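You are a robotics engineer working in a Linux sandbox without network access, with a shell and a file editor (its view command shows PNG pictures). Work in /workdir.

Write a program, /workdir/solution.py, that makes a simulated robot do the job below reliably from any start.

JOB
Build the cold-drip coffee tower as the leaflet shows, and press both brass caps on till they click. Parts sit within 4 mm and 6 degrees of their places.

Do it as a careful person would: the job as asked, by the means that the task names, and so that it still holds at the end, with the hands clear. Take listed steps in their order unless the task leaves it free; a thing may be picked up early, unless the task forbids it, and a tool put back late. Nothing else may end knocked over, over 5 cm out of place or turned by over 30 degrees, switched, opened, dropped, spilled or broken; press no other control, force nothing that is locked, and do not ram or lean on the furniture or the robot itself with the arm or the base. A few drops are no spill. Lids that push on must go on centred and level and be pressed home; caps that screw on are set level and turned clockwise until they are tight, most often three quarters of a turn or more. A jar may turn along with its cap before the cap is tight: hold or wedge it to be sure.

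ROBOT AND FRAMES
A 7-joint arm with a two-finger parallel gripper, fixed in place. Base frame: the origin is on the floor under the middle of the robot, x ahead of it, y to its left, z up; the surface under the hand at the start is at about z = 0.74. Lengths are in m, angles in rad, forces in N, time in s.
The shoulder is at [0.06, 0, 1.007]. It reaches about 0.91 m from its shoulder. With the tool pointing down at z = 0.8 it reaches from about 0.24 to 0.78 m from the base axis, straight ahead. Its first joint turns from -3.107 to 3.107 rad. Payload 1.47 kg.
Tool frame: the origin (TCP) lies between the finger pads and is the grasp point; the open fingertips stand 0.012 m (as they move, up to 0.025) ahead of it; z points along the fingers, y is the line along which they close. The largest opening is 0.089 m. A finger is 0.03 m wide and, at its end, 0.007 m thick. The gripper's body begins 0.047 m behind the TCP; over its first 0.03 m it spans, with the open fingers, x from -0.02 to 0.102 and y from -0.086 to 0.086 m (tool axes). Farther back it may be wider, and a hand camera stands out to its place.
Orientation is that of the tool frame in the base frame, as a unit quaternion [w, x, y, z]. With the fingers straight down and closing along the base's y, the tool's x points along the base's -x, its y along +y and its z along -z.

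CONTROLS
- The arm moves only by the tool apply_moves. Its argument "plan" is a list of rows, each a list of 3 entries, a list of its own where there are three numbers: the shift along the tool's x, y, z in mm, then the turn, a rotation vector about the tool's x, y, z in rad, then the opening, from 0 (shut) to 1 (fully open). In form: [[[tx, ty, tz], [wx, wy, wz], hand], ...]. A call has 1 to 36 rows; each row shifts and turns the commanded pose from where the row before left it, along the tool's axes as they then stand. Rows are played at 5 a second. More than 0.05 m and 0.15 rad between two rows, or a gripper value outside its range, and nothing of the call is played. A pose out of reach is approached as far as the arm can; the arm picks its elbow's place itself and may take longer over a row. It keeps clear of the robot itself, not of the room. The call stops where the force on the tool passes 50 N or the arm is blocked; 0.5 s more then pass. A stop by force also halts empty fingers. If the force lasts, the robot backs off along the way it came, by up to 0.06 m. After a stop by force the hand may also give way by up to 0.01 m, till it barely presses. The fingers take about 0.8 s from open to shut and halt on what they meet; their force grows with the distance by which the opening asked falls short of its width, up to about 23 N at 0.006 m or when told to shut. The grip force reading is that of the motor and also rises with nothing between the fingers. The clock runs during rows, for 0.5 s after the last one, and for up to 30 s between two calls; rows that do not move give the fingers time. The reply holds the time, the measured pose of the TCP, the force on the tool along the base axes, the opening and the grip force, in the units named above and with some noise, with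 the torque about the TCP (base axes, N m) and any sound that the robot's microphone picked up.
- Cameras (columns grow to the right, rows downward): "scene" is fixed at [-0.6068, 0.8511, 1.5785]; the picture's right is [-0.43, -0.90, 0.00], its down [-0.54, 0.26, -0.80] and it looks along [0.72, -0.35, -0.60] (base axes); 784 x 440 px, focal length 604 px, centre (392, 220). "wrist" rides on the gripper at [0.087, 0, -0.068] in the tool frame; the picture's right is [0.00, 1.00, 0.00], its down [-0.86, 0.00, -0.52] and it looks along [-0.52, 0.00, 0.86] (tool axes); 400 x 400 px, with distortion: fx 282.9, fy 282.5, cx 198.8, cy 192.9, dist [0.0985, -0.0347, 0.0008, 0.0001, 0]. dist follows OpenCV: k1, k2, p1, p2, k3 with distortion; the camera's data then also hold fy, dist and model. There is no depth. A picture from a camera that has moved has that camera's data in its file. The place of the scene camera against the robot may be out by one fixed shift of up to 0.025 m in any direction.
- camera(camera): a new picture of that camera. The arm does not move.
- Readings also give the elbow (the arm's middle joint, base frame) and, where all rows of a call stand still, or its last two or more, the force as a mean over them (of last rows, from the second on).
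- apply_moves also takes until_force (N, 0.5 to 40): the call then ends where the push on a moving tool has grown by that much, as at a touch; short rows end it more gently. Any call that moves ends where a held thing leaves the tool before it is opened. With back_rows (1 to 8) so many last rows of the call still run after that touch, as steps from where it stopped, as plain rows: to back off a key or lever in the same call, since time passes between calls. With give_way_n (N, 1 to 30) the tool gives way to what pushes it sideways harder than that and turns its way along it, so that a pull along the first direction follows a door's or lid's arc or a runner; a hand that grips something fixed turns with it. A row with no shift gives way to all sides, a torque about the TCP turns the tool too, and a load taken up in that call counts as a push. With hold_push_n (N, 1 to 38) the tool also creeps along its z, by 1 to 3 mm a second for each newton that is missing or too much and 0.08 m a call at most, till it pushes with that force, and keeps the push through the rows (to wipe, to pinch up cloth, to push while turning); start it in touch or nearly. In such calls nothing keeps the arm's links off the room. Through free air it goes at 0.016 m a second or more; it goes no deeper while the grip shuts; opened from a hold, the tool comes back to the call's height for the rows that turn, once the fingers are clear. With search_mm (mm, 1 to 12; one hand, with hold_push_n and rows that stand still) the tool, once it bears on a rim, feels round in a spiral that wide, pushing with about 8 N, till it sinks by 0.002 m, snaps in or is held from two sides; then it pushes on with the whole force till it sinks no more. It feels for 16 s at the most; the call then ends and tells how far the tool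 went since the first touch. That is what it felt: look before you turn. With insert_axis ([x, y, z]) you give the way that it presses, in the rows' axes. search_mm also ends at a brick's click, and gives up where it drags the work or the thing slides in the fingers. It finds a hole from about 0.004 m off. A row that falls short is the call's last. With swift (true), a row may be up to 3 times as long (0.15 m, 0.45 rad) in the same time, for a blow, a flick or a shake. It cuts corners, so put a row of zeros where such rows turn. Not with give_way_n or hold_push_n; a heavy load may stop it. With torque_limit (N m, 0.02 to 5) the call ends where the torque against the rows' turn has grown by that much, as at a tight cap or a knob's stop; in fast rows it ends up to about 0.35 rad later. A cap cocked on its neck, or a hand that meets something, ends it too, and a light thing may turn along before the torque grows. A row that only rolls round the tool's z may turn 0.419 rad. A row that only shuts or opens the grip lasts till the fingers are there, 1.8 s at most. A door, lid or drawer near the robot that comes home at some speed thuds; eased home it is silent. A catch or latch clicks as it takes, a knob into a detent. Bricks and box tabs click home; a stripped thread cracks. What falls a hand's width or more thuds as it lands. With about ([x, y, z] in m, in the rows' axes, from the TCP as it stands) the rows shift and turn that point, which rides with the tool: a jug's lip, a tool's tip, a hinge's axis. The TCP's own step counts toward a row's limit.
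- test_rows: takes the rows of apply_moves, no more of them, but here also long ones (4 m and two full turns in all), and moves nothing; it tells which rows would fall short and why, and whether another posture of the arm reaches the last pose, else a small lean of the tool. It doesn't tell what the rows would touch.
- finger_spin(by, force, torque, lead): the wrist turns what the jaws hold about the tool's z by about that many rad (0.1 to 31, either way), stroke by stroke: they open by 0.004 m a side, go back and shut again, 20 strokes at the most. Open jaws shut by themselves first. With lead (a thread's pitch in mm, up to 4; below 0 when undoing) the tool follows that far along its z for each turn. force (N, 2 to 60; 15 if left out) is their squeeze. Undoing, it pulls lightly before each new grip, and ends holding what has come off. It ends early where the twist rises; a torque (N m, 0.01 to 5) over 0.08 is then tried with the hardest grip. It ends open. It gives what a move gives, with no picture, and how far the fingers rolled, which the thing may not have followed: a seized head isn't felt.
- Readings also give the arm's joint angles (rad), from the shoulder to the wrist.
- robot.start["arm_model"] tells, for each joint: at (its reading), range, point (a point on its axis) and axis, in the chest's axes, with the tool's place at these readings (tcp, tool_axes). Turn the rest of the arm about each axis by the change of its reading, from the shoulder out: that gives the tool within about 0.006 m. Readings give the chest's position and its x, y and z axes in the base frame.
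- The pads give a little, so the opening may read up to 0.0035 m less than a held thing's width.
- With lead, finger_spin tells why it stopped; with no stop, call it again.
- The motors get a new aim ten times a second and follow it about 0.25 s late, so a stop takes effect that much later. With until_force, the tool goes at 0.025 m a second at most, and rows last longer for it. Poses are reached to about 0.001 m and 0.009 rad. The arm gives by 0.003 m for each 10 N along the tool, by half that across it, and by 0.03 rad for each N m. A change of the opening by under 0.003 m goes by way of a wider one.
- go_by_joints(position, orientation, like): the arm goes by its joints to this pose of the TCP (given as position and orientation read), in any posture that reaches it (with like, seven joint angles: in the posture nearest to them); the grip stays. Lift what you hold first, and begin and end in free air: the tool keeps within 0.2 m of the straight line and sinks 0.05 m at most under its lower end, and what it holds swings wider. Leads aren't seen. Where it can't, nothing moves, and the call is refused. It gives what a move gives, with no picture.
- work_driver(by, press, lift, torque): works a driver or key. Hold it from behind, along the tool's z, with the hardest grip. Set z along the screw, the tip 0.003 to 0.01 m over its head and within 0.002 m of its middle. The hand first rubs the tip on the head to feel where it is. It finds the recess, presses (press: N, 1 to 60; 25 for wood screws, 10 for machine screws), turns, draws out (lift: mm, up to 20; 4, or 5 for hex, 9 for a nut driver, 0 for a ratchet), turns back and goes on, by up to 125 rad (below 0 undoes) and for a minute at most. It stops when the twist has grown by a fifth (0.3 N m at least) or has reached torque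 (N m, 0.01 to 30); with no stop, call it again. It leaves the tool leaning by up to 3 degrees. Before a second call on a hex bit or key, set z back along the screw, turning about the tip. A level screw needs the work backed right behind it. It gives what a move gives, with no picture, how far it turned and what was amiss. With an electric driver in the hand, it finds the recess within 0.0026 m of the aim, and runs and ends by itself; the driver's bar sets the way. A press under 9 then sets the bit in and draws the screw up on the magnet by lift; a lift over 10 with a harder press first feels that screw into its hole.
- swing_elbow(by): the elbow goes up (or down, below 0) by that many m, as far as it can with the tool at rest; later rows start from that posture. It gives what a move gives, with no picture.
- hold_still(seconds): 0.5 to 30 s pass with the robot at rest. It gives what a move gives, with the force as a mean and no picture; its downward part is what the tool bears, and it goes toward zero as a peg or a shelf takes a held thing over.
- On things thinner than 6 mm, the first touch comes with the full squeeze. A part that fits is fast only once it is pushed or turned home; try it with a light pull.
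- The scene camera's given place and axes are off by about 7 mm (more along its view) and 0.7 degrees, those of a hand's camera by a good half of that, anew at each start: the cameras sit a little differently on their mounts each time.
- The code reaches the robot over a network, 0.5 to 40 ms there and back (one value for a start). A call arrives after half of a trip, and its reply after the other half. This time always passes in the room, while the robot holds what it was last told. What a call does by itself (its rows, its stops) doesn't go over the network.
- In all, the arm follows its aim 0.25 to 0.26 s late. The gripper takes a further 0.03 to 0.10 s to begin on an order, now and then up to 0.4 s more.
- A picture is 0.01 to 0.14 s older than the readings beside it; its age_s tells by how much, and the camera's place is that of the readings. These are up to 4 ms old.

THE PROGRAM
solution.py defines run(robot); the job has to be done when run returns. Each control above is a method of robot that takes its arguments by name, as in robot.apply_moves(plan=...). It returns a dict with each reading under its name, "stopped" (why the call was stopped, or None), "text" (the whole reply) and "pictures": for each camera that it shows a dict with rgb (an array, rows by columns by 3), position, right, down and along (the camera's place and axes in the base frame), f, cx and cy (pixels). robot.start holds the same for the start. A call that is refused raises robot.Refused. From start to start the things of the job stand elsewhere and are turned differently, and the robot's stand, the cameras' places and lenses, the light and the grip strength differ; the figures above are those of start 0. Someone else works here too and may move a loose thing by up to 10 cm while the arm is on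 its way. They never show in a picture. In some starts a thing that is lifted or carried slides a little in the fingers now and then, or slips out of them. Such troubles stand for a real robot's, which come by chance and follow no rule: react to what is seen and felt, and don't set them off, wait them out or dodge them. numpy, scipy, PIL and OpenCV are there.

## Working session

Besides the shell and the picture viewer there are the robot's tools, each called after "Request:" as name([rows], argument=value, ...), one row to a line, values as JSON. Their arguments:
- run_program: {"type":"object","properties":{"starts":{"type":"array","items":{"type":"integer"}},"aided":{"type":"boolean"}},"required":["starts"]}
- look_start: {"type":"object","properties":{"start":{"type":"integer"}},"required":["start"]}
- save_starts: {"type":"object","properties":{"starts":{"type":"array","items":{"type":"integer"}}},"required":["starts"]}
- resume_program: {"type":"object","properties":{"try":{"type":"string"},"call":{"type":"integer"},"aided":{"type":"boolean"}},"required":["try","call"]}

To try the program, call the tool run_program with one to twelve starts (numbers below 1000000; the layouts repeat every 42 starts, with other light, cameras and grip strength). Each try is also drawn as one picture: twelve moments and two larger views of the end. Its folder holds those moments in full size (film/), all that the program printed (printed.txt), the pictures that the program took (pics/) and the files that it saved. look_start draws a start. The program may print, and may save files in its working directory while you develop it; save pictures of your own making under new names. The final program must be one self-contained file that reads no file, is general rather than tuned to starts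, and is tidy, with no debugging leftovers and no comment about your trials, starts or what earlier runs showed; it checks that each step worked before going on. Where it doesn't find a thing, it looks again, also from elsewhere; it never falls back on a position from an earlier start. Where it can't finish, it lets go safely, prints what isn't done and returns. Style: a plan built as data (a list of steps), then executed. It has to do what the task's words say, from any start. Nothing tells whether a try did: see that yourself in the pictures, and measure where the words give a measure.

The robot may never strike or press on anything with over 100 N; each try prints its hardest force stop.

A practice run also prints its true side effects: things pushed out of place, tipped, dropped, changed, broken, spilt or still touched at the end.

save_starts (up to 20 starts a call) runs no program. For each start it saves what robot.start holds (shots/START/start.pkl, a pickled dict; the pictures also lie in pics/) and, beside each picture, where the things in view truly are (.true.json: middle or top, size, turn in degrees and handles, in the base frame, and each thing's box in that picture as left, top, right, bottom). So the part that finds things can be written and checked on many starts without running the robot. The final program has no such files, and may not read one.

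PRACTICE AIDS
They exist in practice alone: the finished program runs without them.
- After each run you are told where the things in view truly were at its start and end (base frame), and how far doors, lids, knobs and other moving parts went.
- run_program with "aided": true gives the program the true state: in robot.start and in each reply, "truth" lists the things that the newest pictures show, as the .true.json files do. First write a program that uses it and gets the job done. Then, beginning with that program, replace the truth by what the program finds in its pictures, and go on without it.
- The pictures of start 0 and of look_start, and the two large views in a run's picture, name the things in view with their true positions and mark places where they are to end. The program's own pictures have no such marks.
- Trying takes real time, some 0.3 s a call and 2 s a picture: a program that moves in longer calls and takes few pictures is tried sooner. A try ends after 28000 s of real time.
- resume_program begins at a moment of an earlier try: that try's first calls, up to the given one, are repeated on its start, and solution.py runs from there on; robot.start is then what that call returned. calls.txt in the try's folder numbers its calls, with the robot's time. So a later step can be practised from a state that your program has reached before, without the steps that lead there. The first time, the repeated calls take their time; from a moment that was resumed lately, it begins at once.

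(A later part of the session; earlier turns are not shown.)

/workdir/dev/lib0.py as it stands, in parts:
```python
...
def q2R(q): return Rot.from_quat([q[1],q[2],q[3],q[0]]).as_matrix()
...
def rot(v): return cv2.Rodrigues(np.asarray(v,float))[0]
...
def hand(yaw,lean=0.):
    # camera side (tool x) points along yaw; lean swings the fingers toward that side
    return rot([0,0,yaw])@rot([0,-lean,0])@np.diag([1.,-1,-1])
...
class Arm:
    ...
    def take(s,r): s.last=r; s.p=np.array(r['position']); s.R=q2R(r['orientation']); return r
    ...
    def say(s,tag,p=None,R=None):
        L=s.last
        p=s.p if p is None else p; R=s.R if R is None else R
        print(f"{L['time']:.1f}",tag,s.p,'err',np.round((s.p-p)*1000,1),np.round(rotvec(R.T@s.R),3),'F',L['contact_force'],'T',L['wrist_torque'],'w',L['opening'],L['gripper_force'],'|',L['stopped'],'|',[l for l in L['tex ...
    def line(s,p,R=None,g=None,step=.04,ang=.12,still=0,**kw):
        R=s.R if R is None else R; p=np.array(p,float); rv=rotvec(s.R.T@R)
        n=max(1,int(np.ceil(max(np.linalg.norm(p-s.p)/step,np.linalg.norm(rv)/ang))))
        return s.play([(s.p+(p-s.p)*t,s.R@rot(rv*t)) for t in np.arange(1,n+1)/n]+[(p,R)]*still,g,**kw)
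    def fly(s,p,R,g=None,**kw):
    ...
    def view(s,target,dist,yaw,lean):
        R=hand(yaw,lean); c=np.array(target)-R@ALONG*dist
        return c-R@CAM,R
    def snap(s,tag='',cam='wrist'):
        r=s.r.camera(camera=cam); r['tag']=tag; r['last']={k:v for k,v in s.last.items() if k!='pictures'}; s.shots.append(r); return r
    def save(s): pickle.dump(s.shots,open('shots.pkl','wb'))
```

View /workdir/v/p7.png

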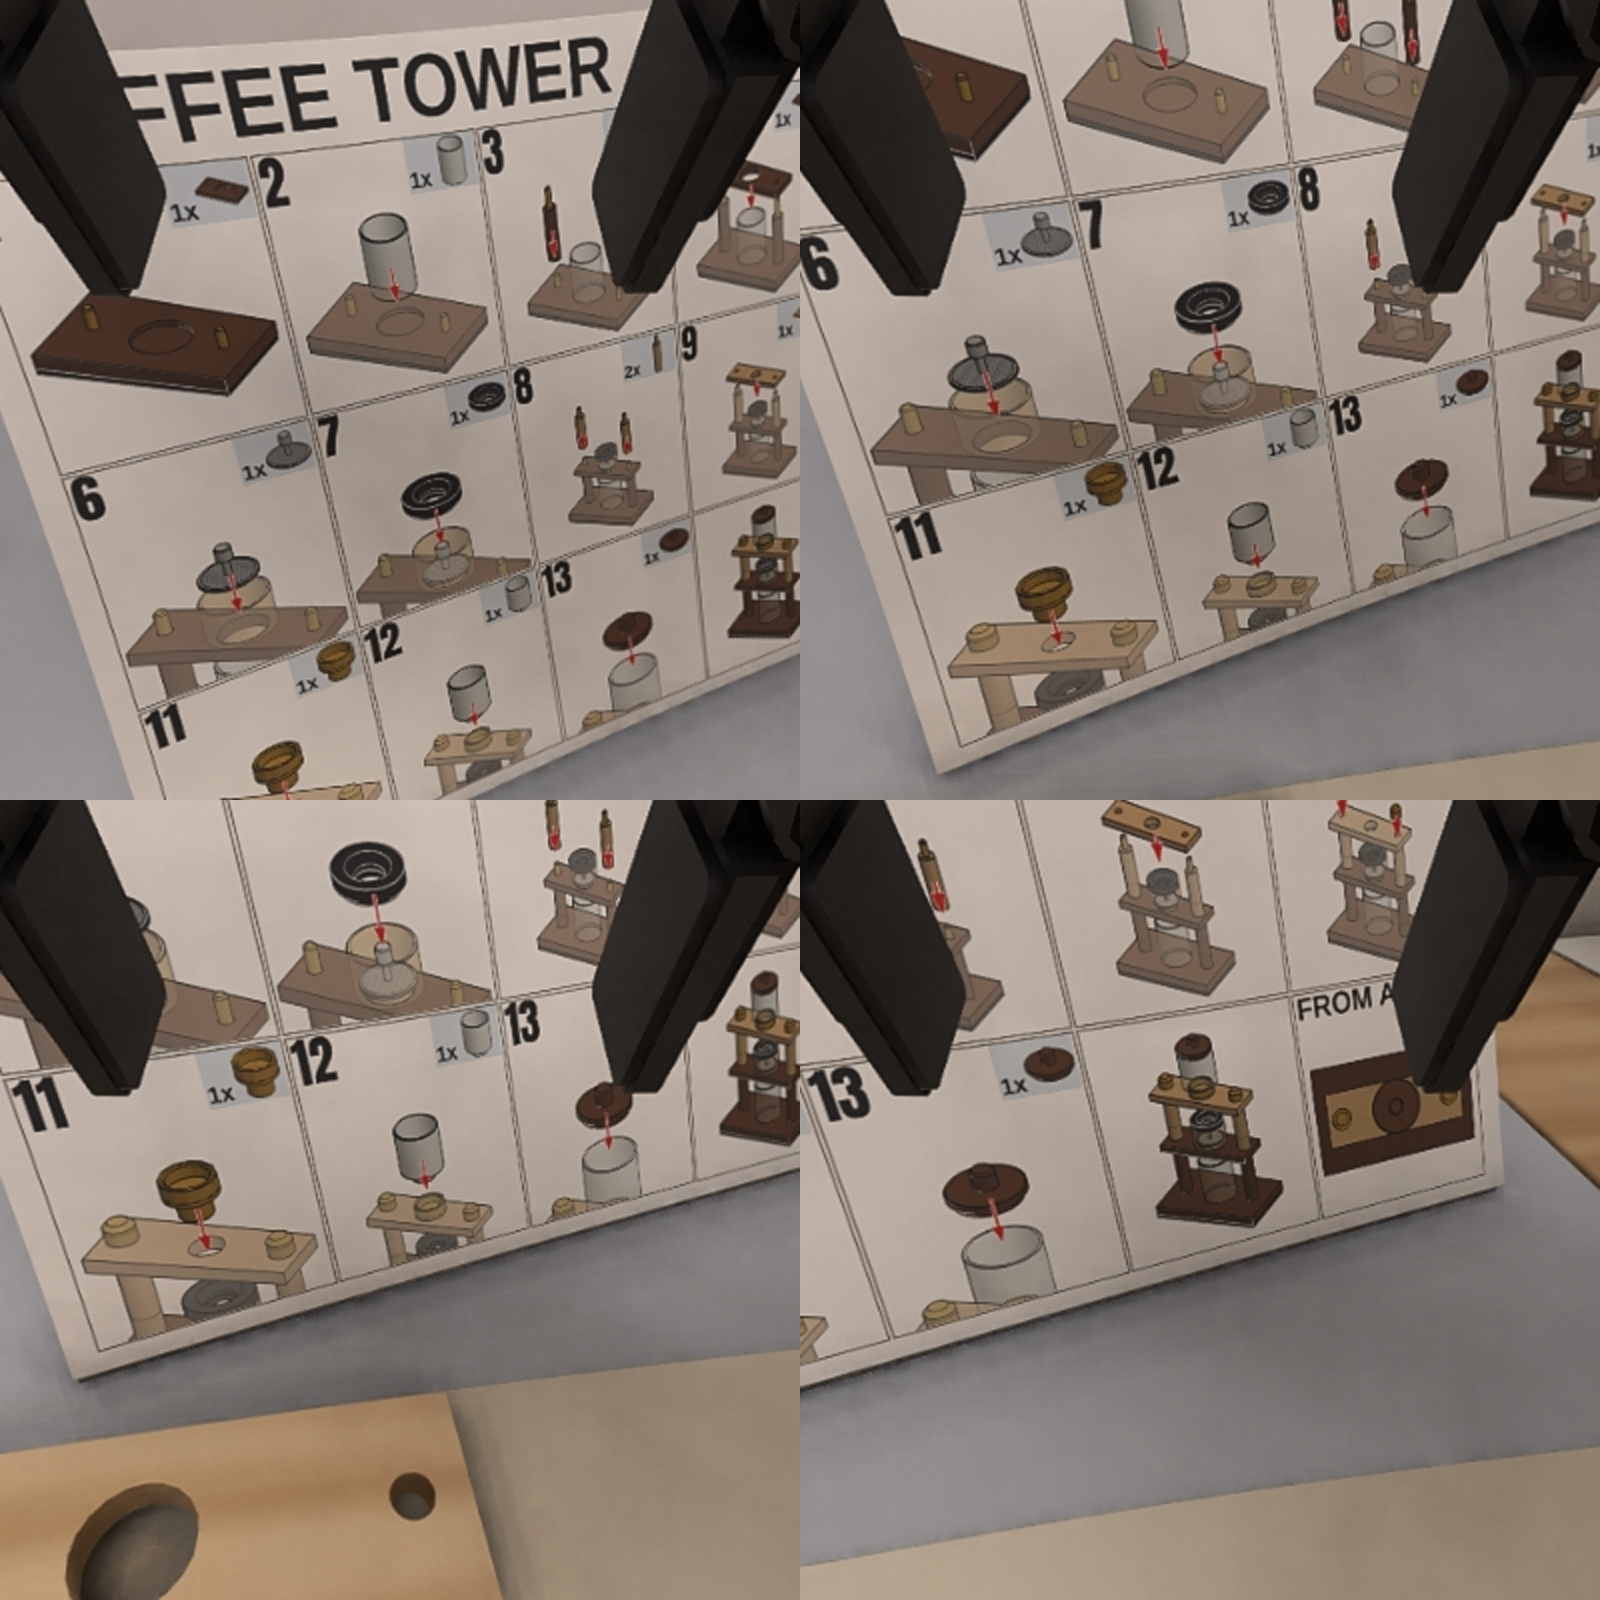

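View /workdir/v/p0.png

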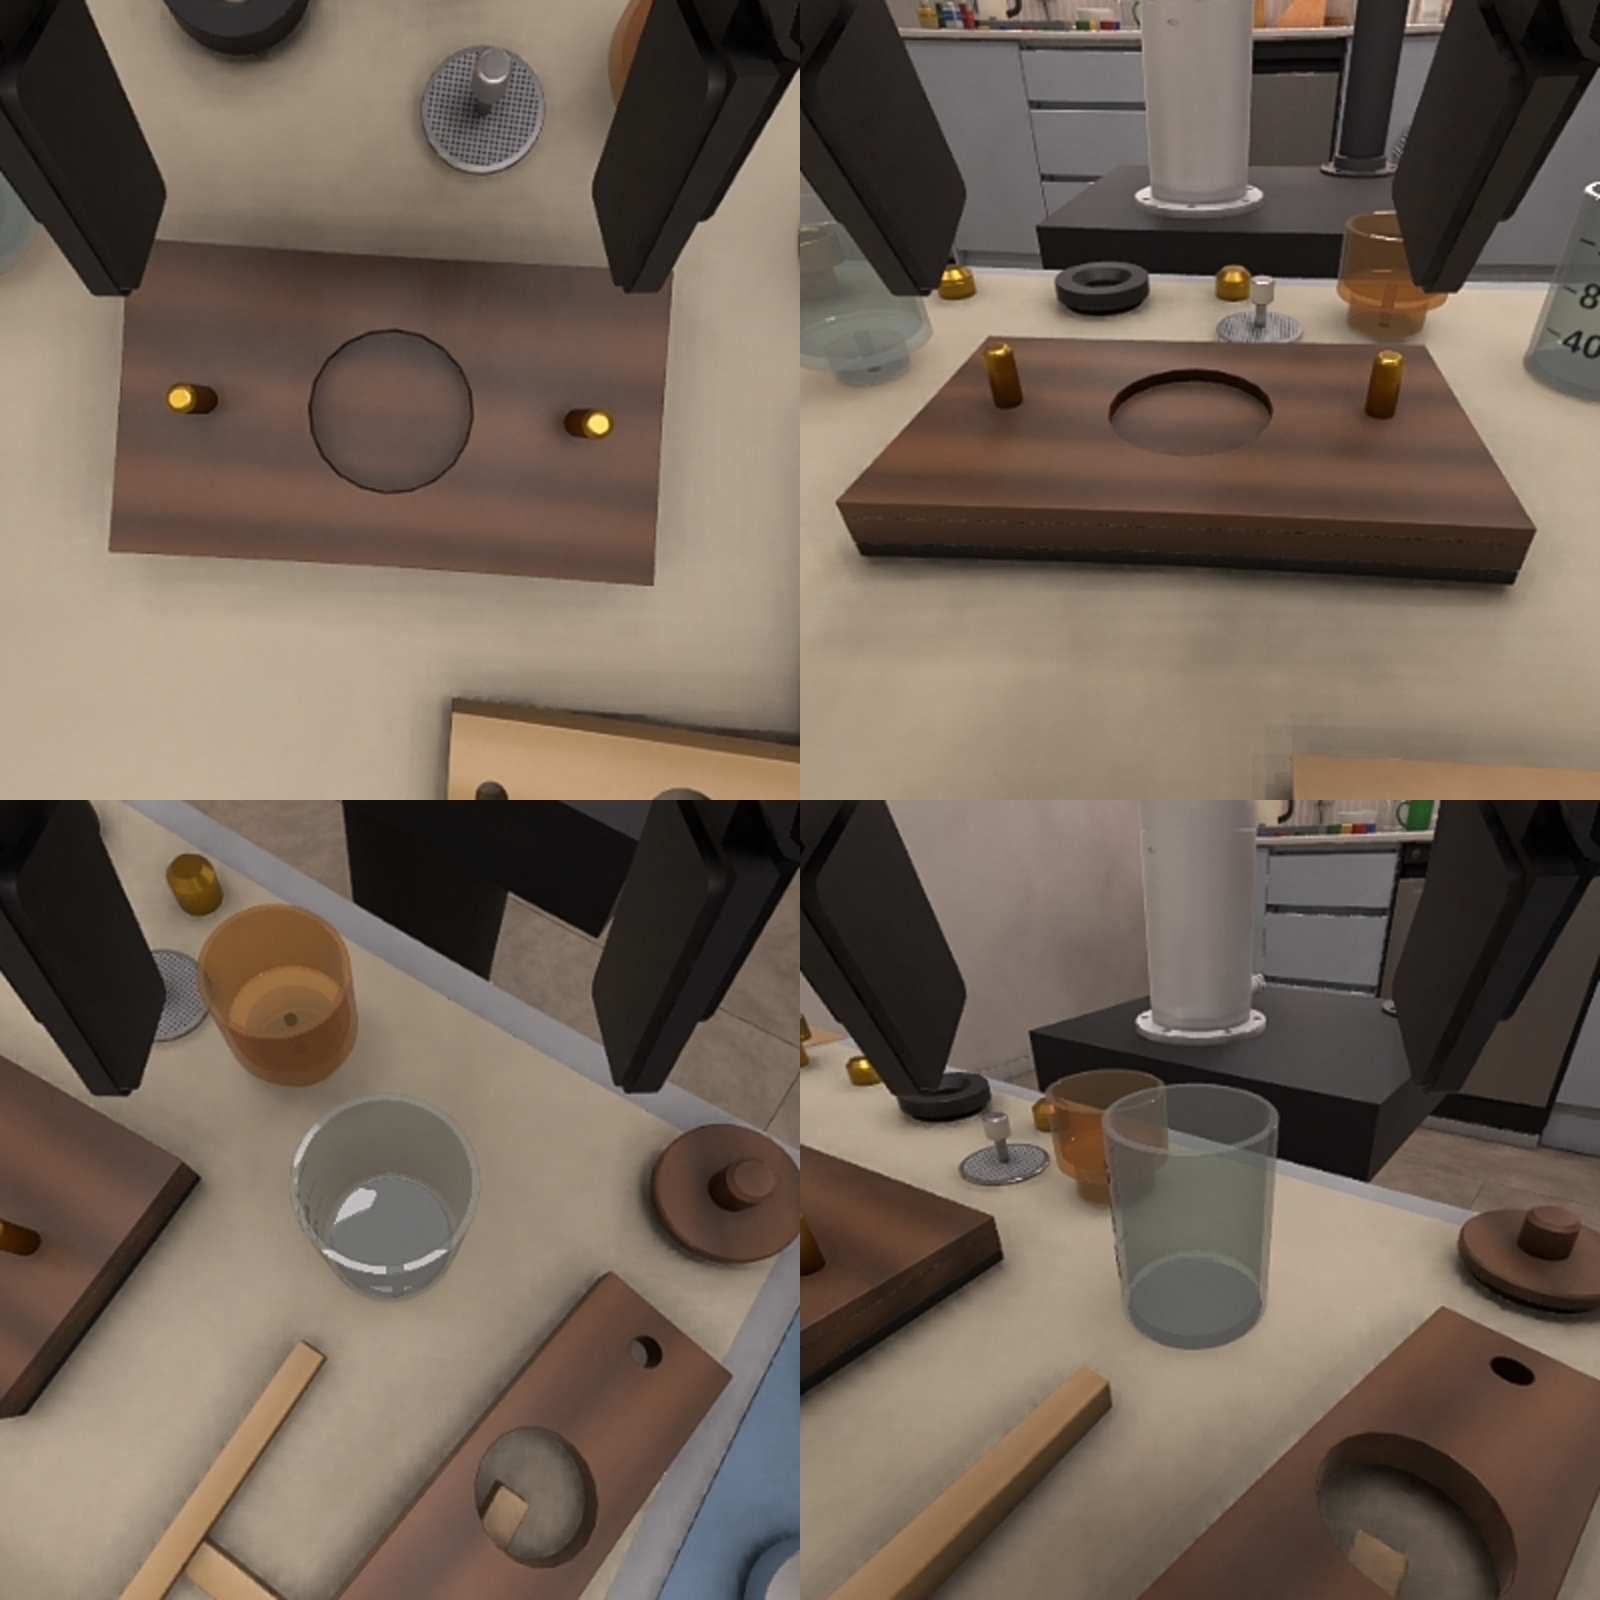

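```bash
cd /workdir; python3 -c "
import pickle,cv2,numpy as np
S=pickle.load(open('runs/006_start38/shots.pkl','rb'))
def im(s,h=65): return cv2.resize(s['pictures']['wrist']['rgb'][193-h:193+h,199-h:199+h][::-1,::-1,::-1],(400,400),interpolation=cv2.INTER_CUBIC)
I=[im(s) for s in S[12:26]]+[im(S[4],110),im(S[5],110)]
cv2.imwrite('v/a.png',np.vstack([np.hstack(I[k:k+4]) for k in range(0,16,4)]))
I=[cv2.resize(s['pictures']['wrist']['rgb'][::-1,::-1,::-1],(600,600),interpolation=cv2.INTER_CUBIC) for s in S[6:12]]
cv2.imwrite('v/b.png',np.vstack([np.hstack(I[k:k+3]) for k in range(0,6,3)]))
"
```

```text
(no output)
```

View /workdir/v/a.png

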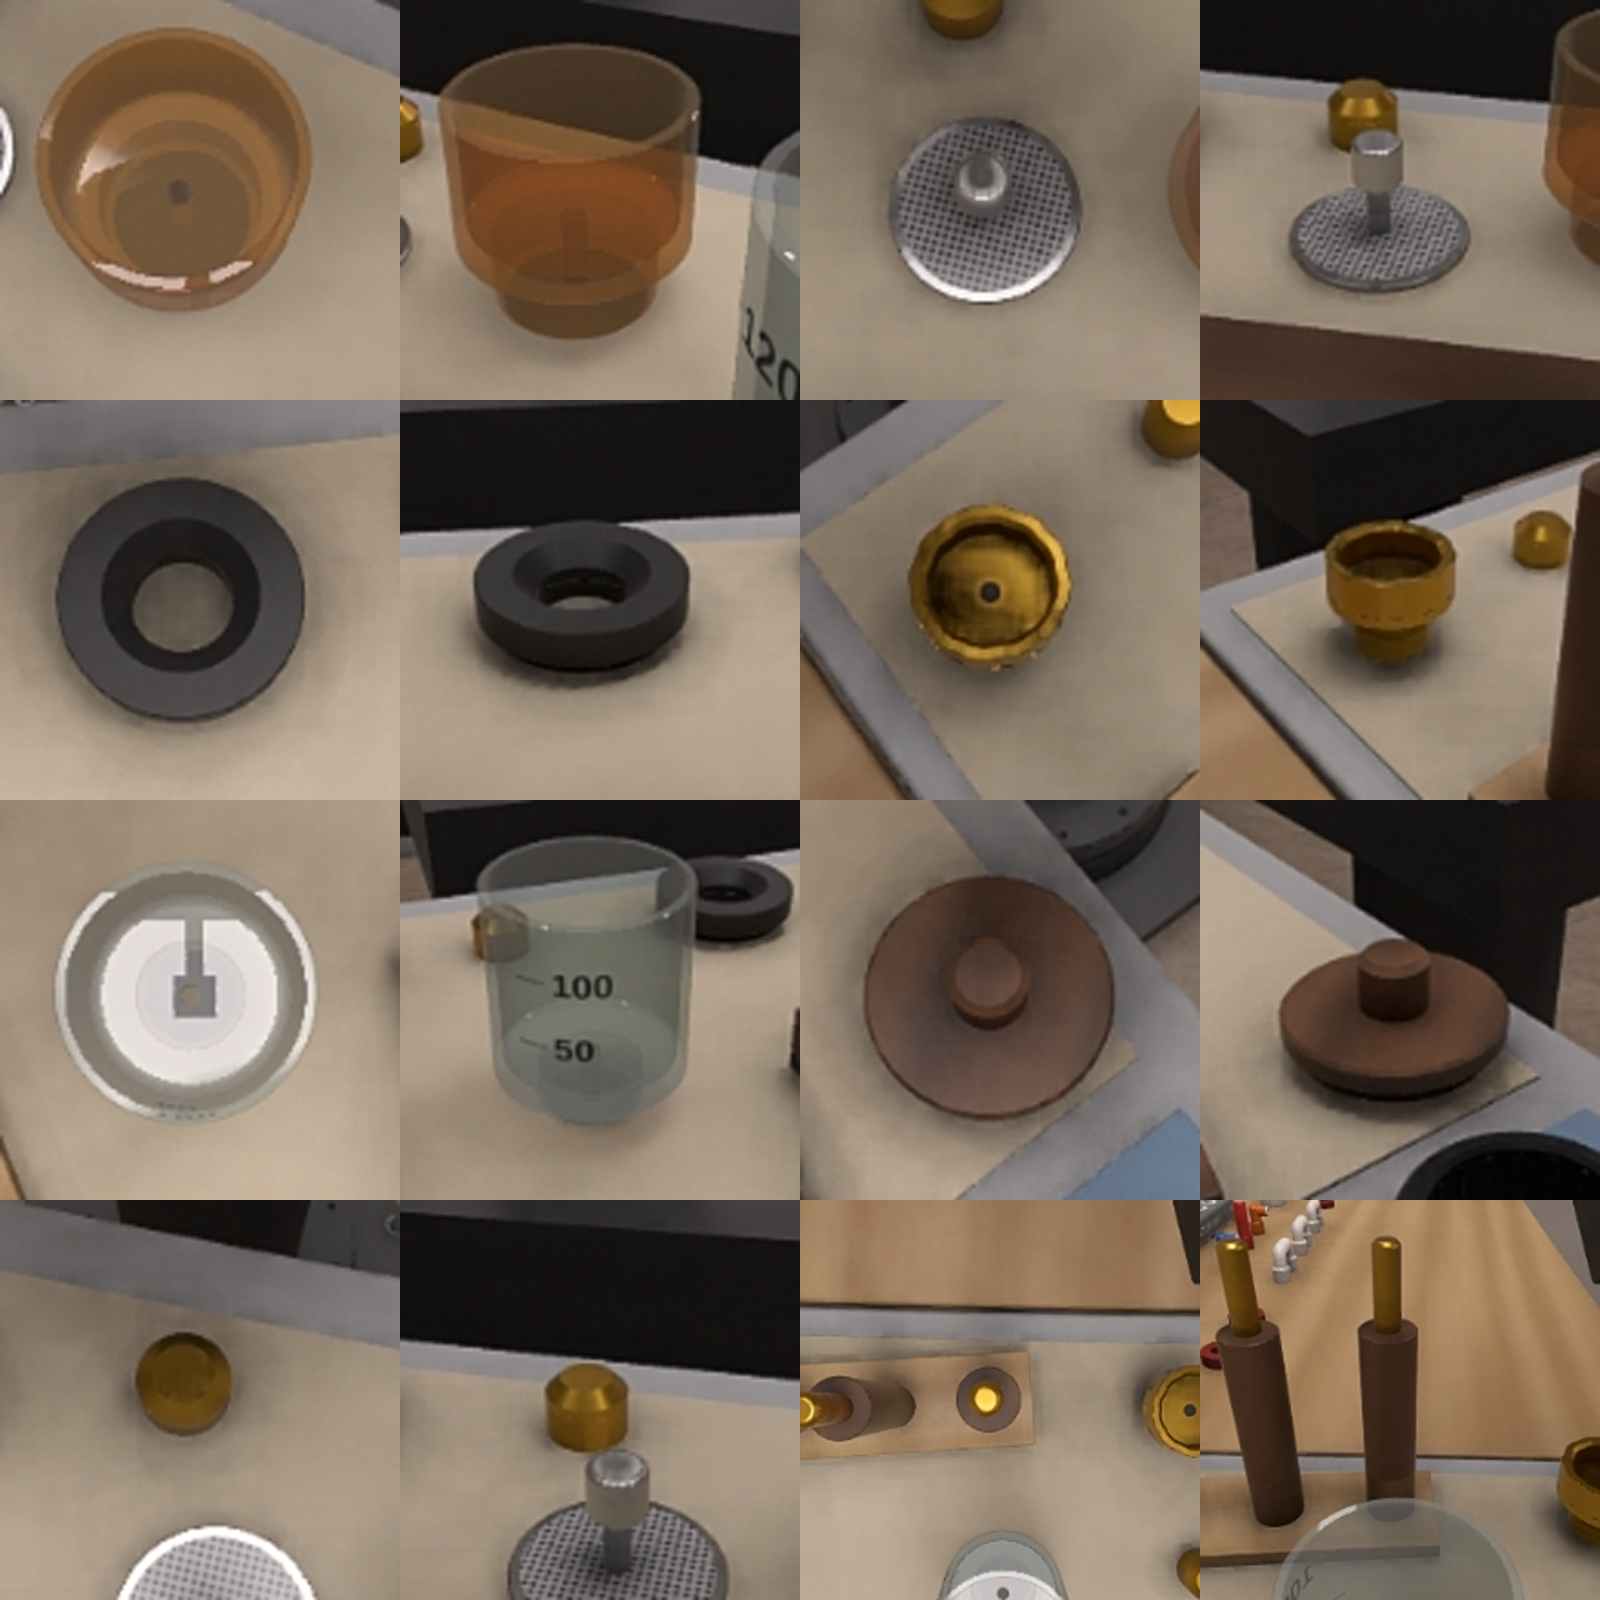

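View /workdir/v/b.png

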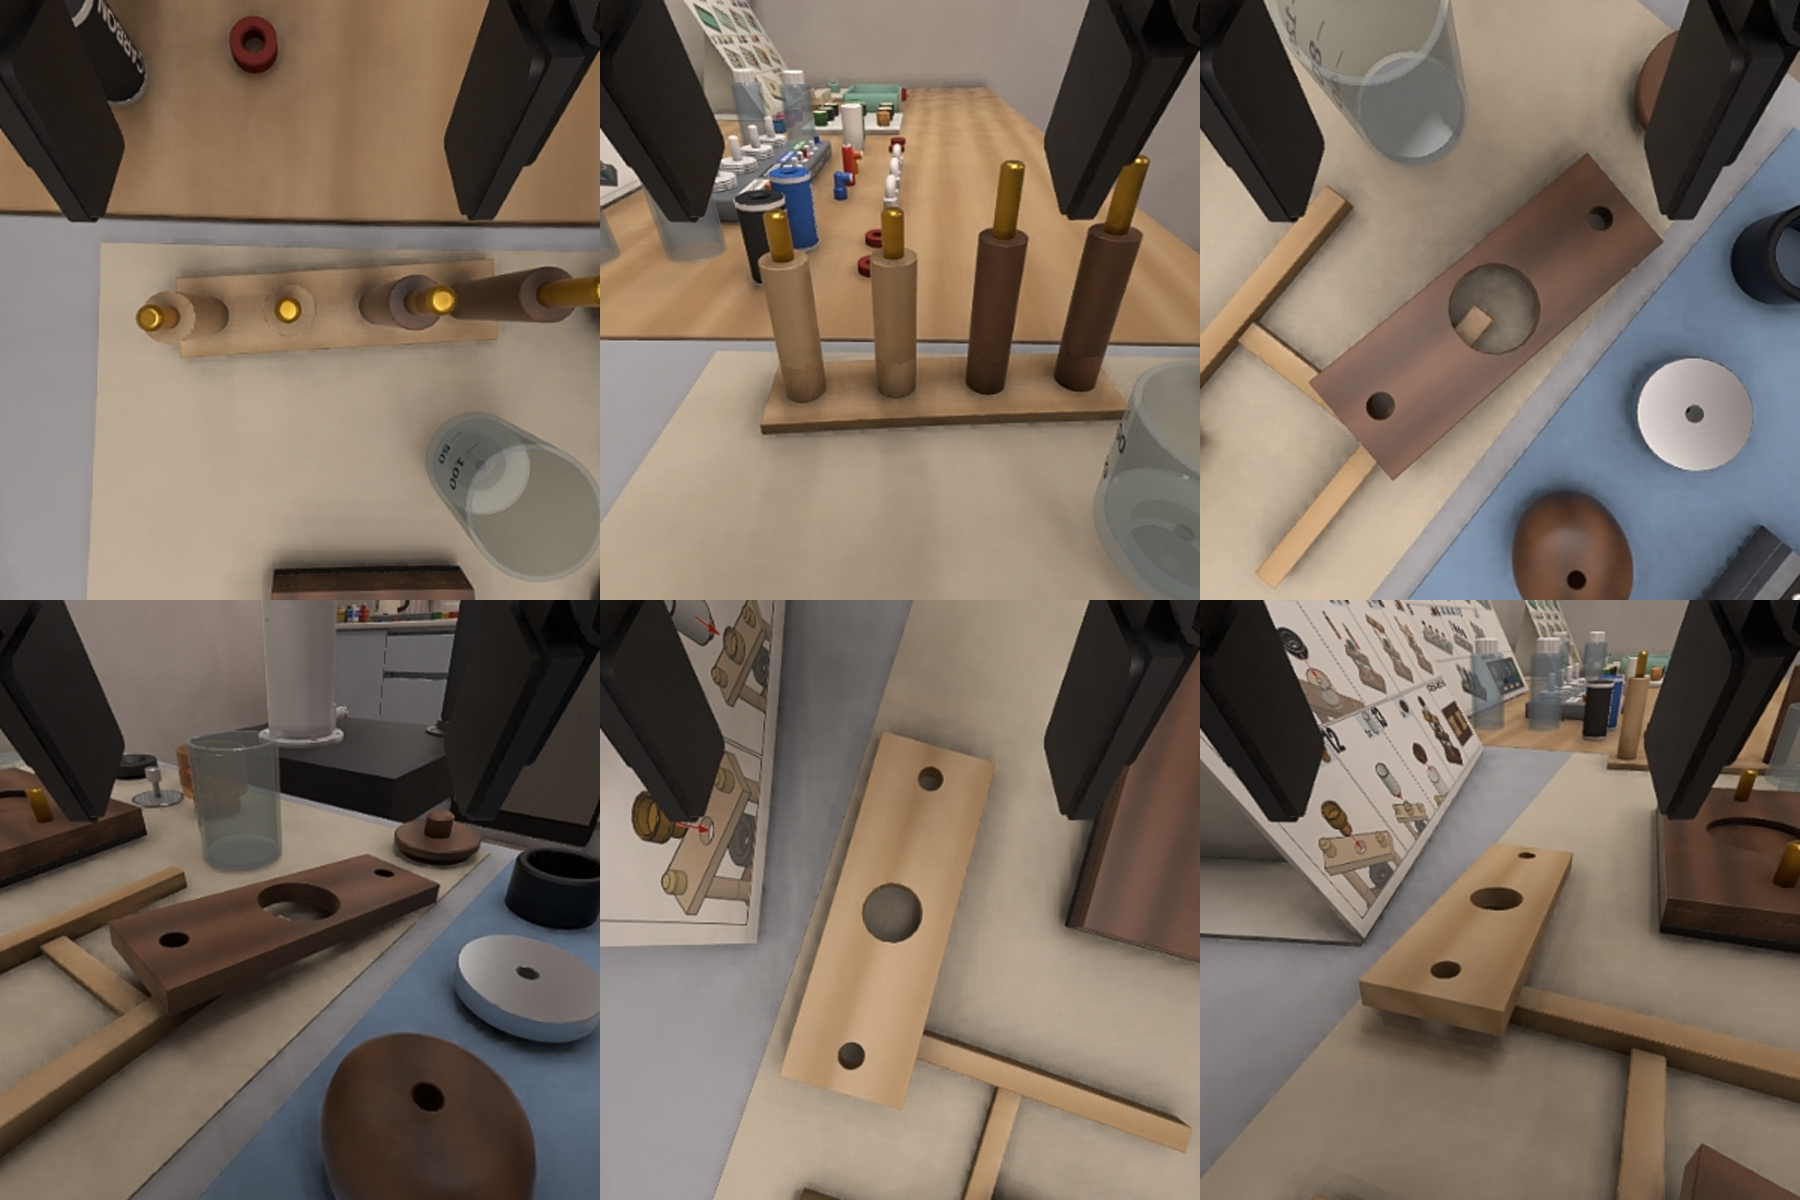

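```bash
cd /workdir; cat > dev/ba.py <<'E'
import sys
exec(open('dev/lib0.py').read())
from scipy.optimize import least_squares
S=pickle.load(open(sys.argv[1],'rb'))
P=[s['pictures']['wrist'] for s in S if 'wrist' in s['pictures']]
for s in S[:6]:
    c=s['pictures']['wrist']; R=q2R(s['last']['orientation'])
    print(R.T@(c['position']-s['last']['position']),R.T@c['along'],R.T@c['right'],c['age_s'])
sift=cv2.SIFT_create(contrastThreshold=.015)
F=[]
def K(c): return np.array([[c['f'],0,c['cx']],[0,c['fy'],c['cy']],[0,0,1]])
for c in P:
    g=cv2.cvtColor(c['rgb'],cv2.COLOR_RGB2GRAY); m=np.full(g.shape,255,np.uint8); m[235:,:115]=0; m[235:,295:]=0
    k,d=sift.detectAndCompute(g,m); px=np.array([x.pt for x in k])
    n=cv2.undistortPoints(px[:,None],K(c),c['dist'])[:,0]; F.append((n,d,np.array([x.size for x in k])))
print([len(f[0]) for f in F])
Rs=np.array([np.c_[c['right'],c['down'],c['along']] for c in P]); Ps=np.array([c['position'] for c in P])
M=[]
bf=cv2.BFMatcher()
for i in range(len(P)):
    for j in range(i):
        for a,b in bf.knnMatch(F[i][1],F[j][1],k=2):
            if a.distance<.7*b.distance and F[i][2][a.queryIdx]<8: M.append([i,j,*F[i][0][a.queryIdx],*F[j][0][a.trainIdx]])
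M=np.array(M); print(len(M))
def res(x,M):
    i,j=M[:,0].astype(int),M[:,1].astype(int)
    R=Rs@rot(x[3:6]); p=Ps+Rs@x[:3]
    def ray(i,n):
        n=n*(1+x[6])+x[7:9]
        d=np.einsum('nij,nj->ni',R[i],np.c_[n,np.ones(len(n))]); return d/np.linalg.norm(d,axis=1)[:,None]
    a,b=ray(i,M[:,2:4]),ray(j,M[:,4:6]); t=p[j]-p[i]
    e=(np.cross(a,b)*t).sum(1)
    return 283*e/np.sqrt((np.cross(a,t)**2).sum(1)+(np.cross(b,t)**2).sum(1))
x=np.zeros(9); M=M[np.abs(res(x,M))<12]
for pri in (1e-5,.02):
    for sc in (3,1,.4):
        r=least_squares(lambda x:np.r_[res(x,M),.3*x/np.r_[[.005]*3,[.01]*3,[pri]*3]],x,loss='cauchy',f_scale=sc,x_scale=.001); x=r.x
    e=res(x,M); print(len(M),x*1000,np.median(np.abs(e)),(np.abs(e)<.5).sum(),r.cost, 1000*.3*np.sqrt(np.diag(np.linalg.inv(r.jac.T@r.jac))))
E
python3 dev/ba.py runs/006_start38/shots.pkl
```

```text
[ 0.0859 -0.0006 -0.0686] [-0.5176 -0.0002  0.8556] [0.0011 1.     0.001 ] 0.029
[ 0.0851 -0.0006 -0.0678] [-0.5165  0.0016  0.8563] [ 0.0006  1.     -0.0014] 0.031
[ 0.0864 -0.0014 -0.0681] [-0.5184 -0.0001  0.8551] [0.     1.0001 0.0001] 0.027
[ 0.086  -0.0013 -0.0681] [-0.5181  0.0003  0.8553] [-0.0006  1.     -0.0006] 0.046
[ 0.0875 -0.0012 -0.0678] [-0.5171 -0.0004  0.8559] [-0.0001  1.      0.0004] 0.043
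[ 0.087  -0.0011 -0.0686] [-0.5166 -0.0003  0.8562] [-0.0002  1.      0.0002] 0.028
[103, 249, 295, 340, 220, 393, 171, 438, 266, 268, 160, 497, 267, 313, 150, 274, 224, 259, 294, 328, 264, 314, 207, 276, 192, 264, 771, 636, 435, 445]
3910
1086 [-1.5653 -5.2635  0.0452 -8.4638 -1.6003 10.6429 -0.0001 -0.0001  0.0001] 0.8255976402506029 472 214.64577564193465 [0.0455 0.1667 0.1989 0.5846 0.5158 0.2781 0.01   0.01   0.01  ]
1086 [ -0.2947  -6.2819  -1.7617  -2.8495  -0.6615  11.5689 -12.6796  -4.8871   8.2251] 0.7802662106513897 481 212.78737308521403 [0.0724 0.2163 0.189  1.1978 1.2072 0.285  1.132  1.4248 1.5369]
```

```bash
cd /workdir; cat dev/lib0.py - > solution.py <<'E'
def run(robot):
    a=Arm(robot); t0=time.time()
    R=hand(0); p=np.array([.5,0,.95])
    a.fly(p,R,tag='fly')
    for k in range(4): a.take(robot.hold_still(seconds=.5)); a.say('hold',p,R)
    for d in ([.1,0,0],[0,.1,0],[0,0,-.05],[-.1,0,0],[0,-.1,0],[0,0,.05]):
        p=p+d; a.line(p,R,tag='line')
        for k in range(2): a.take(robot.hold_still(seconds=.5)); a.say('hold',p,R)
        for k in range(2): a.line(p,R,tag='fix')
    for ax in range(3):
        for sg in (1,1,1,-1,-1,-1,-1):
            d=[0,0,0]; d[ax]=.5*sg; p0=a.p
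            a.take(robot.apply_moves(plan=[[d,[0,0,0],1]])); print(d,(a.p-p0)*1000)
    print(time.time()-t0)
    for tg,yaw,lean in (([.45,0,.75],0,.3),([.45,0,.75],1.5,.3),([.45,0,.75],2.6,0),([.45,.2,.75],1.5,0),([.45,.2,.75],0,.4),([.45,.2,.75],-1.5,.2),([.45,0,.75],-1.5,0),([.45,-.15,.75],-2.6,0),([.45,-.15,.75],-1.5,.3),([.45,-.15,.75],0,0),([.45,-.15,.75],1,0.5)):
        a.fly(*a.view(tg,.33,yaw,lean)); a.take(robot.hold_still(seconds=1.)); a.snap()
    a.save(); print(time.time()-t0)
E
```

```text
(no output)
```

Request:
run_program(starts=[38], aided=true)

```text
start 38: the program ran to its end; ended at 96 s after 89 calls; force stops 0; side effects: none; picture: runs/007_start38/film.png
truly, at the start (base frame, m): tower base middle [0.479, 0.051, 0.764], turned -87.0 degrees; coffee beaker middle [0.395, 0.224, 0.781], turned 36.0 degrees; dark post middle [0.431, -0.203, 0.809], turned -85.0 degrees; pale post middle [0.531, -0.195, 0.8], turned -85.0 degrees; dark post middle [0.481, -0.199, 0.809], turned -85.0 degrees; pale post middle [0.581, -0.191, 0.8], turned -85.0 degrees; dark shelf middle [0.446, 0.318, 0.757], turned -10.0 degrees; pale shelf middle [0.611, 0.17, 0.755], turned 93.0 degrees; grounds cup middle [0.345, 0.14, 0.769], turned -90.0 degrees; mesh filter middle [0.36, 0.072, 0.756], turned 178.0 degrees; drip ring middle [0.325, -0.025, 0.75], turned 126.0 degrees; brass dripper middle [0.338, -0.2, 0.76], turned 142.0 degrees; water flask middle [0.424, -0.111, 0.779], turned 62.0 degrees; flask lid middle [0.306, 0.328, 0.755], turned 38.0 degrees; brass cap middle [0.307, 0.053, 0.75], turned -70.0 degrees; brass cap middle [0.324, -0.119, 0.75], turned 154.0 degrees
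truly, at the end (base frame, m): tower base middle [0.479, 0.051, 0.764], turned -87.0 degrees; coffee beaker middle [0.395, 0.224, 0.781], turned 36.0 degrees; dark post middle [0.431, -0.203, 0.809], turned -85.0 degrees; pale post middle [0.531, -0.195, 0.8], turned -85.0 degrees; dark post middle [0.481, -0.199, 0.809], turned -85.0 degrees; pale post middle [0.581, -0.191, 0.8], turned -85.0 degrees; dark shelf middle [0.446, 0.318, 0.757], turned -10.0 degrees; pale shelf middle [0.611, 0.17, 0.755], turned 93.0 degrees; grounds cup middle [0.345, 0.14, 0.769], turned -90.0 degrees; mesh filter middle [0.36, 0.072, 0.756], turned 178.0 degrees; drip ring middle [0.325, -0.025, 0.75], turned 126.0 degrees; brass dripper middle [0.338, -0.2, 0.76], turned 142.0 degrees; water flask middle [0.424, -0.111, 0.779], turned 62.0 degrees; flask lid middle [0.306, 0.328, 0.755], turned 38.0 degrees; brass cap middle [0.307, 0.053, 0.75], turned -70.0 degrees; brass cap middle [0.324, -0.119, 0.75], turned 154.0 degrees
F [-0.2, -0.3, 0.0] T [-0.02, 0.01, 0.03] w 0.0888 0.2 | None | []
35.8 fix [ 0.4998 -0.      0.9501] err [-0.2 -0.   0.1] [0.004 0.006 0.   ] F [-0.5, -0.3, -0.1] T [0.0, 0.02, 0.01] w 0.0888 0.1 | None | []
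36.5 fix [ 0.5012 -0.      0.9505] err [ 1.2 -0.   0.5] [-0.004 -0.006  0.   ] F [-0.7, 0.2, -0.1] T [0.01, 0.05, 0.0] w 0.0888 0.1 | None | []
[0.5, 0, 0] [-0.1 -0.1 -0.2]
[0.5, 0, 0] [ 1.  -0.2 -1.4]
[0.5, 0, 0] [0.  1.1 0.2]
[-0.5, 0, 0] [ 0.  -0.1 -0.1]
[-0.5, 0, 0] [-1.1 -1.   0.3]
[-0.5, 0, 0] [ 0.   0.1 -0.2]
[-0.5, 0, 0] [-1.2  0.1  0. ]
[0, 0.5, 0] [ 0.  -0.1  0. ]
[0, 0.5, 0] [0. 0. 0.]
[0, 0.5, 0] [ 0.1 -0.8 -0.1]
[0, -0.5, 0] [0.  0.2 0.1]
[0, -0.5, 0] [0.2 1.  0.1]
[0, -0.5, 0] [0.1 0.7 0.1]
[0, -0.5, 0] [0.1 0.  0. ]
[0, 0, 0.5] [0. 0. 0.]
[0, 0, 0.5] [ 0.1  0.  -1.4]
[0, 0, 0.5] [0.  0.  0.1]
[0, 0, -0.5] [0. 0. 0.]
[0, 0, -0.5] [0. 0. 0.]
[0, 0, -0.5] [-0.3  0.   1.4]
[0, 0, -0.5] [ 0.   0.  -0.1]
40.673712491989136
53.1  [0.4662 0.0007 0.98  ] err [-0.8  0.7  0.5] [0.002 0.005 0.   ] F [0.7, 0.1, 0.6] T [0.03, 0.01, 0.03] w 0.0888 0.0 | None | []
57.3  [0.4519 0.0159 0.9786] err [ 0.7 -1.1 -0.9] [-0.004  0.003 -0.006] F [0.3, -0.6, -0.3] T [0.01, 0.02, 0.01] w 0.0888 0.1 | None | []
61.6  [0.3775 0.0447 0.9639] err [-0.5  1.4 -0.3] [0.    0.    0.001] F [-0.1, -0.7, 0.7] T [0.0, 0.01, -0.03] w 0.0888 0.0 | None | []
65.3  [0.4571 0.2843 0.9639] err [ 1.2  0.4 -0.3] [-0.    -0.006  0.001] F [-0.2, 0.0, -1.1] T [-0.01, 0.05, 0.02] w 0.0888 0.1 | None | []
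70.2  [0.4431 0.1988 0.979 ] err [-0.9 -1.2 -1. ] [0.004 0.001 0.001] F [-0.1, 0.4, -0.4] T [0.0, 0.01, -0.02] w 0.0888 0.0 | None | []
74.8  [0.4532 0.1601 0.9783] err [ 0.4 -0.2  1.7] [ 0.004 -0.001  0.006] F [-0.4, -0.4, 0.5] T [-0.02, 0.01, -0.03] w 0.0888 0.2 | None | []
78.1  [ 0.4533 -0.0849  0.9635] err [-2.6 -1.  -0.7] [ 0.    -0.003 -0.004] F [-0.6, 1.0, 0.0] T [-0.03, -0.01, 0.02] w 0.0888 0.1 | None | []
81.8  [ 0.3805 -0.193   0.9638] err [ 2.5  0.3 -0.4] [-0.001 -0.002  0.003] F [0.0, 0.2, 0.3] T [-0.02, 0.0, 0.03] w 0.0888 0.0 | None | []
86.0  [ 0.4525 -0.1663  0.9795] err [1.3 0.7 0. ] [-0.004  0.001 -0.004] F [-0.1, -0.2, 0.3] T [0.03, 0.0, -0.02] w 0.0888 0.0 | None | []
90.7  [ 0.5338 -0.1512  0.964 ] err [-0.3 -1.2 -0.2] [-0.002  0.006 -0.002] F [0.4, 0.0, 0.7] T [0.0, -0.02, 0.0] w 0.0888 0.0 | None | []
94.9  [ 0.4338 -0.1733  0.98  ] err [-0.6  1.   1.7] [ 0.001 -0.005  0.   ] F [-0.6, 0.2, -0.3] T [-0.04, 0.03, -0.01] w 0.0888 0.1 | None | []
88.12257313728333
```

```bash
cd /workdir; R=$(ls -d runs/* | tail -1); cut -d F -f1 $R/printed.txt; python3 dev/ba.py $R/shots.pkl
```

```text
5.1 fly [0.4999 0.     0.9487] err [-0.1  0.  -1.3] [ 0.006 -0.004  0.006] 
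6.2 hold [0.5    0.     0.9489] err [ 0.   0.  -1.1] [ 0.004 -0.002  0.002] 
7.2 hold [0.5    0.0001 0.9489] err [ 0.   0.1 -1.1] [ 0.004 -0.002  0.002] 
8.2 hold [0.5    0.     0.9489] err [ 0.   0.  -1.1] [ 0.004 -0.002  0.002] 
9.2 hold [0.5    0.     0.9489] err [ 0.   0.  -1.1] [ 0.004 -0.002  0.002] 
10.3 line [ 0.5988 -0.0019  0.951 ] err [-1.2 -1.9  1. ] [-0.004 -0.004  0.004] 
11.3 hold [ 0.598  -0.0012  0.9509] err [-2.  -1.2  0.9] [-0.004 -0.002  0.004] 
12.3 hold [ 0.598  -0.0012  0.9509] err [-2.  -1.2  0.9] [-0.004 -0.002  0.004] 
13.1 fix [0.6001 0.0006 0.9499] err [ 0.1  0.6 -0.1] [-0.006  0.008 -0.006] 
13.8 fix [0.6001 0.0001 0.9499] err [ 0.1  0.1 -0.1] [0.006 0.    0.002] 
14.9 line [0.6021 0.1    0.9496] err [ 2.1  0.  -0.4] [0.004 0.    0.004] 
15.9 hold [0.6021 0.0997 0.9494] err [ 2.1 -0.3 -0.6] [0.006 0.    0.002] 
16.9 hold [0.6022 0.0997 0.9494] err [ 2.2 -0.3 -0.6] [0.006 0.    0.002] 
17.6 fix [0.6002 0.1    0.9502] err [0.2 0.  0.2] [-0.006 -0.002 -0.006] 
18.4 fix [0.6002 0.0999 0.9501] err [ 0.2 -0.1  0.1] [-0.006 -0.002  0.002] 
19.3 line [0.5982 0.1001 0.9012] err [-1.8  0.1  1.2] [0.006 0.002 0.002] 
20.3 hold [0.5978 0.1004 0.9011] err [-2.2  0.4  1.1] [0.006 0.002 0.002] 
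21.3 hold [0.5978 0.1004 0.901 ] err [-2.2  0.4  1. ] [0.006 0.    0.002] 
22.0 fix [0.6004 0.1001 0.8996] err [ 0.4  0.1 -0.4] [0.006 0.    0.002] 
22.8 fix [0.6003 0.1002 0.8995] err [ 0.3  0.2 -0.5] [-0.006 -0.002  0.002] 
24.0 line [0.4998 0.0997 0.9   ] err [-0.2 -0.3  0. ] [-0.004  0.002 -0.006] 
25.0 hold [0.4998 0.0997 0.8999] err [-0.2 -0.3 -0.1] [-0.004  0.    -0.006] 
26.1 hold [0.4998 0.0997 0.8999] err [-0.2 -0.3 -0.1] [-0.004  0.    -0.006] 
26.8 fix [0.5006 0.0999 0.9   ] err [ 0.6 -0.1  0. ] [ 0.006 -0.     0.006] 
27.5 fix [0.4997 0.1    0.9004] err [-0.3  0.   0.4] [-0.004  0.    -0.006] 
28.6 line [0.4994 0.0015 0.8987] err [-0.6  1.5 -1.3] [ 0.004  0.002 -0.   ] 
29.6 hold [0.4994 0.002  0.8986] err [-0.6  2.  -1.4] [0.004 0.002 0.   ] 
30.6 hold [0.4994 0.002  0.8986] err [-0.6  2.  -1.4] [0.004 0.002 0.   ] 
31.4 fix [ 0.5    -0.0011  0.9002] err [ 0.  -1.1  0.2] [-0.004  0.     0.   ] 
32.1 fix [ 0.5005 -0.0009  0.9002] err [ 0.5 -0.9  0.2] [0.004 0.002 0.   ] 
33.0 line [0.4999 0.0002 0.9515] err [-0.1  0.2  1.5] [-0.004 -0.004 -0.   ] 
34.0 hold [0.5001 0.0002 0.9511] err [0.1 0.2 1.1] [-0.004 -0.006  0.   ] 
35.0 hold [0.5001 0.0002 0.9511] err [0.1 0.2 1.1] [-0.004 -0.006  0.   ] 
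35.8 fix [ 0.4998 -0.      0.9501] err [-0.2 -0.   0.1] [0.004 0.006 0.   ] 
36.5 fix [ 0.5012 -0.      0.9505] err [ 1.2 -0.   0.5] [-0.004 -0.006  0.   ] 
[0.5, 0, 0] [-0.1 -0.1 -0.2]
[0.5, 0, 0] [ 1.  -0.2 -1.4]
[0.5, 0, 0] [0.  1.1 0.2]
[-0.5, 0, 0] [ 0.  -0.1 -0.1]
[-0.5, 0, 0] [-1.1 -1.   0.3]
[-0.5, 0, 0] [ 0.   0.1 -0.2]
[-0.5, 0, 0] [-1.2  0.1  0. ]
[0, 0.5, 0] [ 0.  -0.1  0. ]
[0, 0.5, 0] [0. 0. 0.]
[0, 0.5, 0] [ 0.1 -0.8 -0.1]
[0, -0.5, 0] [0.  0.2 0.1]
[0, -0.5, 0] [0.2 1.  0.1]
[0, -0.5, 0] [0.1 0.7 0.1]
[0, -0.5, 0] [0.1 0.  0. ]
[0, 0, 0.5] [0. 0. 0.]
[0, 0, 0.5] [ 0.1  0.  -1.4]
[0, 0, 0.5] [0.  0.  0.1]
[0, 0, -0.5] [0. 0. 0.]
[0, 0, -0.5] [0. 0. 0.]
[0, 0, -0.5] [-0.3  0.   1.4]
[0, 0, -0.5] [ 0.   0.  -0.1]
40.673712491989136
53.1  [0.4662 0.0007 0.98  ] err [-0.8  0.7  0.5] [0.002 0.005 0.   ] 
57.3  [0.4519 0.0159 0.9786] err [ 0.7 -1.1 -0.9] [-0.004  0.003 -0.006] 
61.6  [0.3775 0.0447 0.9639] err [-0.5  1.4 -0.3] [0.    0.    0.001] 
65.3  [0.4571 0.2843 0.9639] err [ 1.2  0.4 -0.3] [-0.    -0.006  0.001] 
70.2  [0.4431 0.1988 0.979 ] err [-0.9 -1.2 -1. ] [0.004 0.001 0.001] 
74.8  [0.4532 0.1601 0.9783] err [ 0.4 -0.2  1.7] [ 0.004 -0.001  0.006] 
78.1  [ 0.4533 -0.0849  0.9635] err [-2.6 -1.  -0.7] [ 0.    -0.003 -0.004] 
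81.8  [ 0.3805 -0.193   0.9638] err [ 2.5  0.3 -0.4] [-0.001 -0.002  0.003] 
86.0  [ 0.4525 -0.1663  0.9795] err [1.3 0.7 0. ] [-0.004  0.001 -0.004] 
90.7  [ 0.5338 -0.1512  0.964 ] err [-0.3 -1.2 -0.2] [-0.002  0.006 -0.002] 
94.9  [ 0.4338 -0.1733  0.98  ] err [-0.6  1.   1.7] [ 0.001 -0.005  0.   ] 
88.12257313728333
[ 0.0856 -0.0009 -0.0682] [-0.5173  0.0012  0.8557] [ 0.0009  1.     -0.0009] 0.037
[ 0.0872 -0.0011 -0.068 ] [-0.5179  0.001   0.8555] [ 0.0015  1.     -0.0003] 0.016
[ 0.0879 -0.     -0.0682] [-0.5176 -0.0002  0.8556] [0.0011 1.     0.0009] 0.015
[ 0.0872 -0.0013 -0.0684] [-0.5178 -0.0011  0.8555] [0.0002 1.0001 0.0012] 0.046
[ 0.0856 -0.0006 -0.0688] [-0.517   0.0008  0.8559] [ 0.0009  1.     -0.0005] 0.036
[ 0.0862  0.0011 -0.0682] [-0.5166  0.0006  0.8562] [0.0011 0.9999 0.    ] 0.035
[207, 282, 365, 385, 235, 356, 306, 396, 251, 276, 248]
688
271 [-0.1811  1.5076 -6.453   3.1689 -6.6068  2.1332 -0.     -0.0003 -0.    ] 1.6703708004503883 68 65.49067446923976 [0.0092 0.5562 1.0922 1.3409 0.2678 0.8887 0.01   0.01   0.01  ]
271 [ -0.049    6.3776 -24.6643 -16.83     9.7261  -0.1751 -56.1387 -17.5561 -36.2799] 1.6823199299075797 83 63.37896050732878 [0.0114 0.7287 1.2963 4.5095 2.1747 1.1029 3.1353 2.3777 5.7919]
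```

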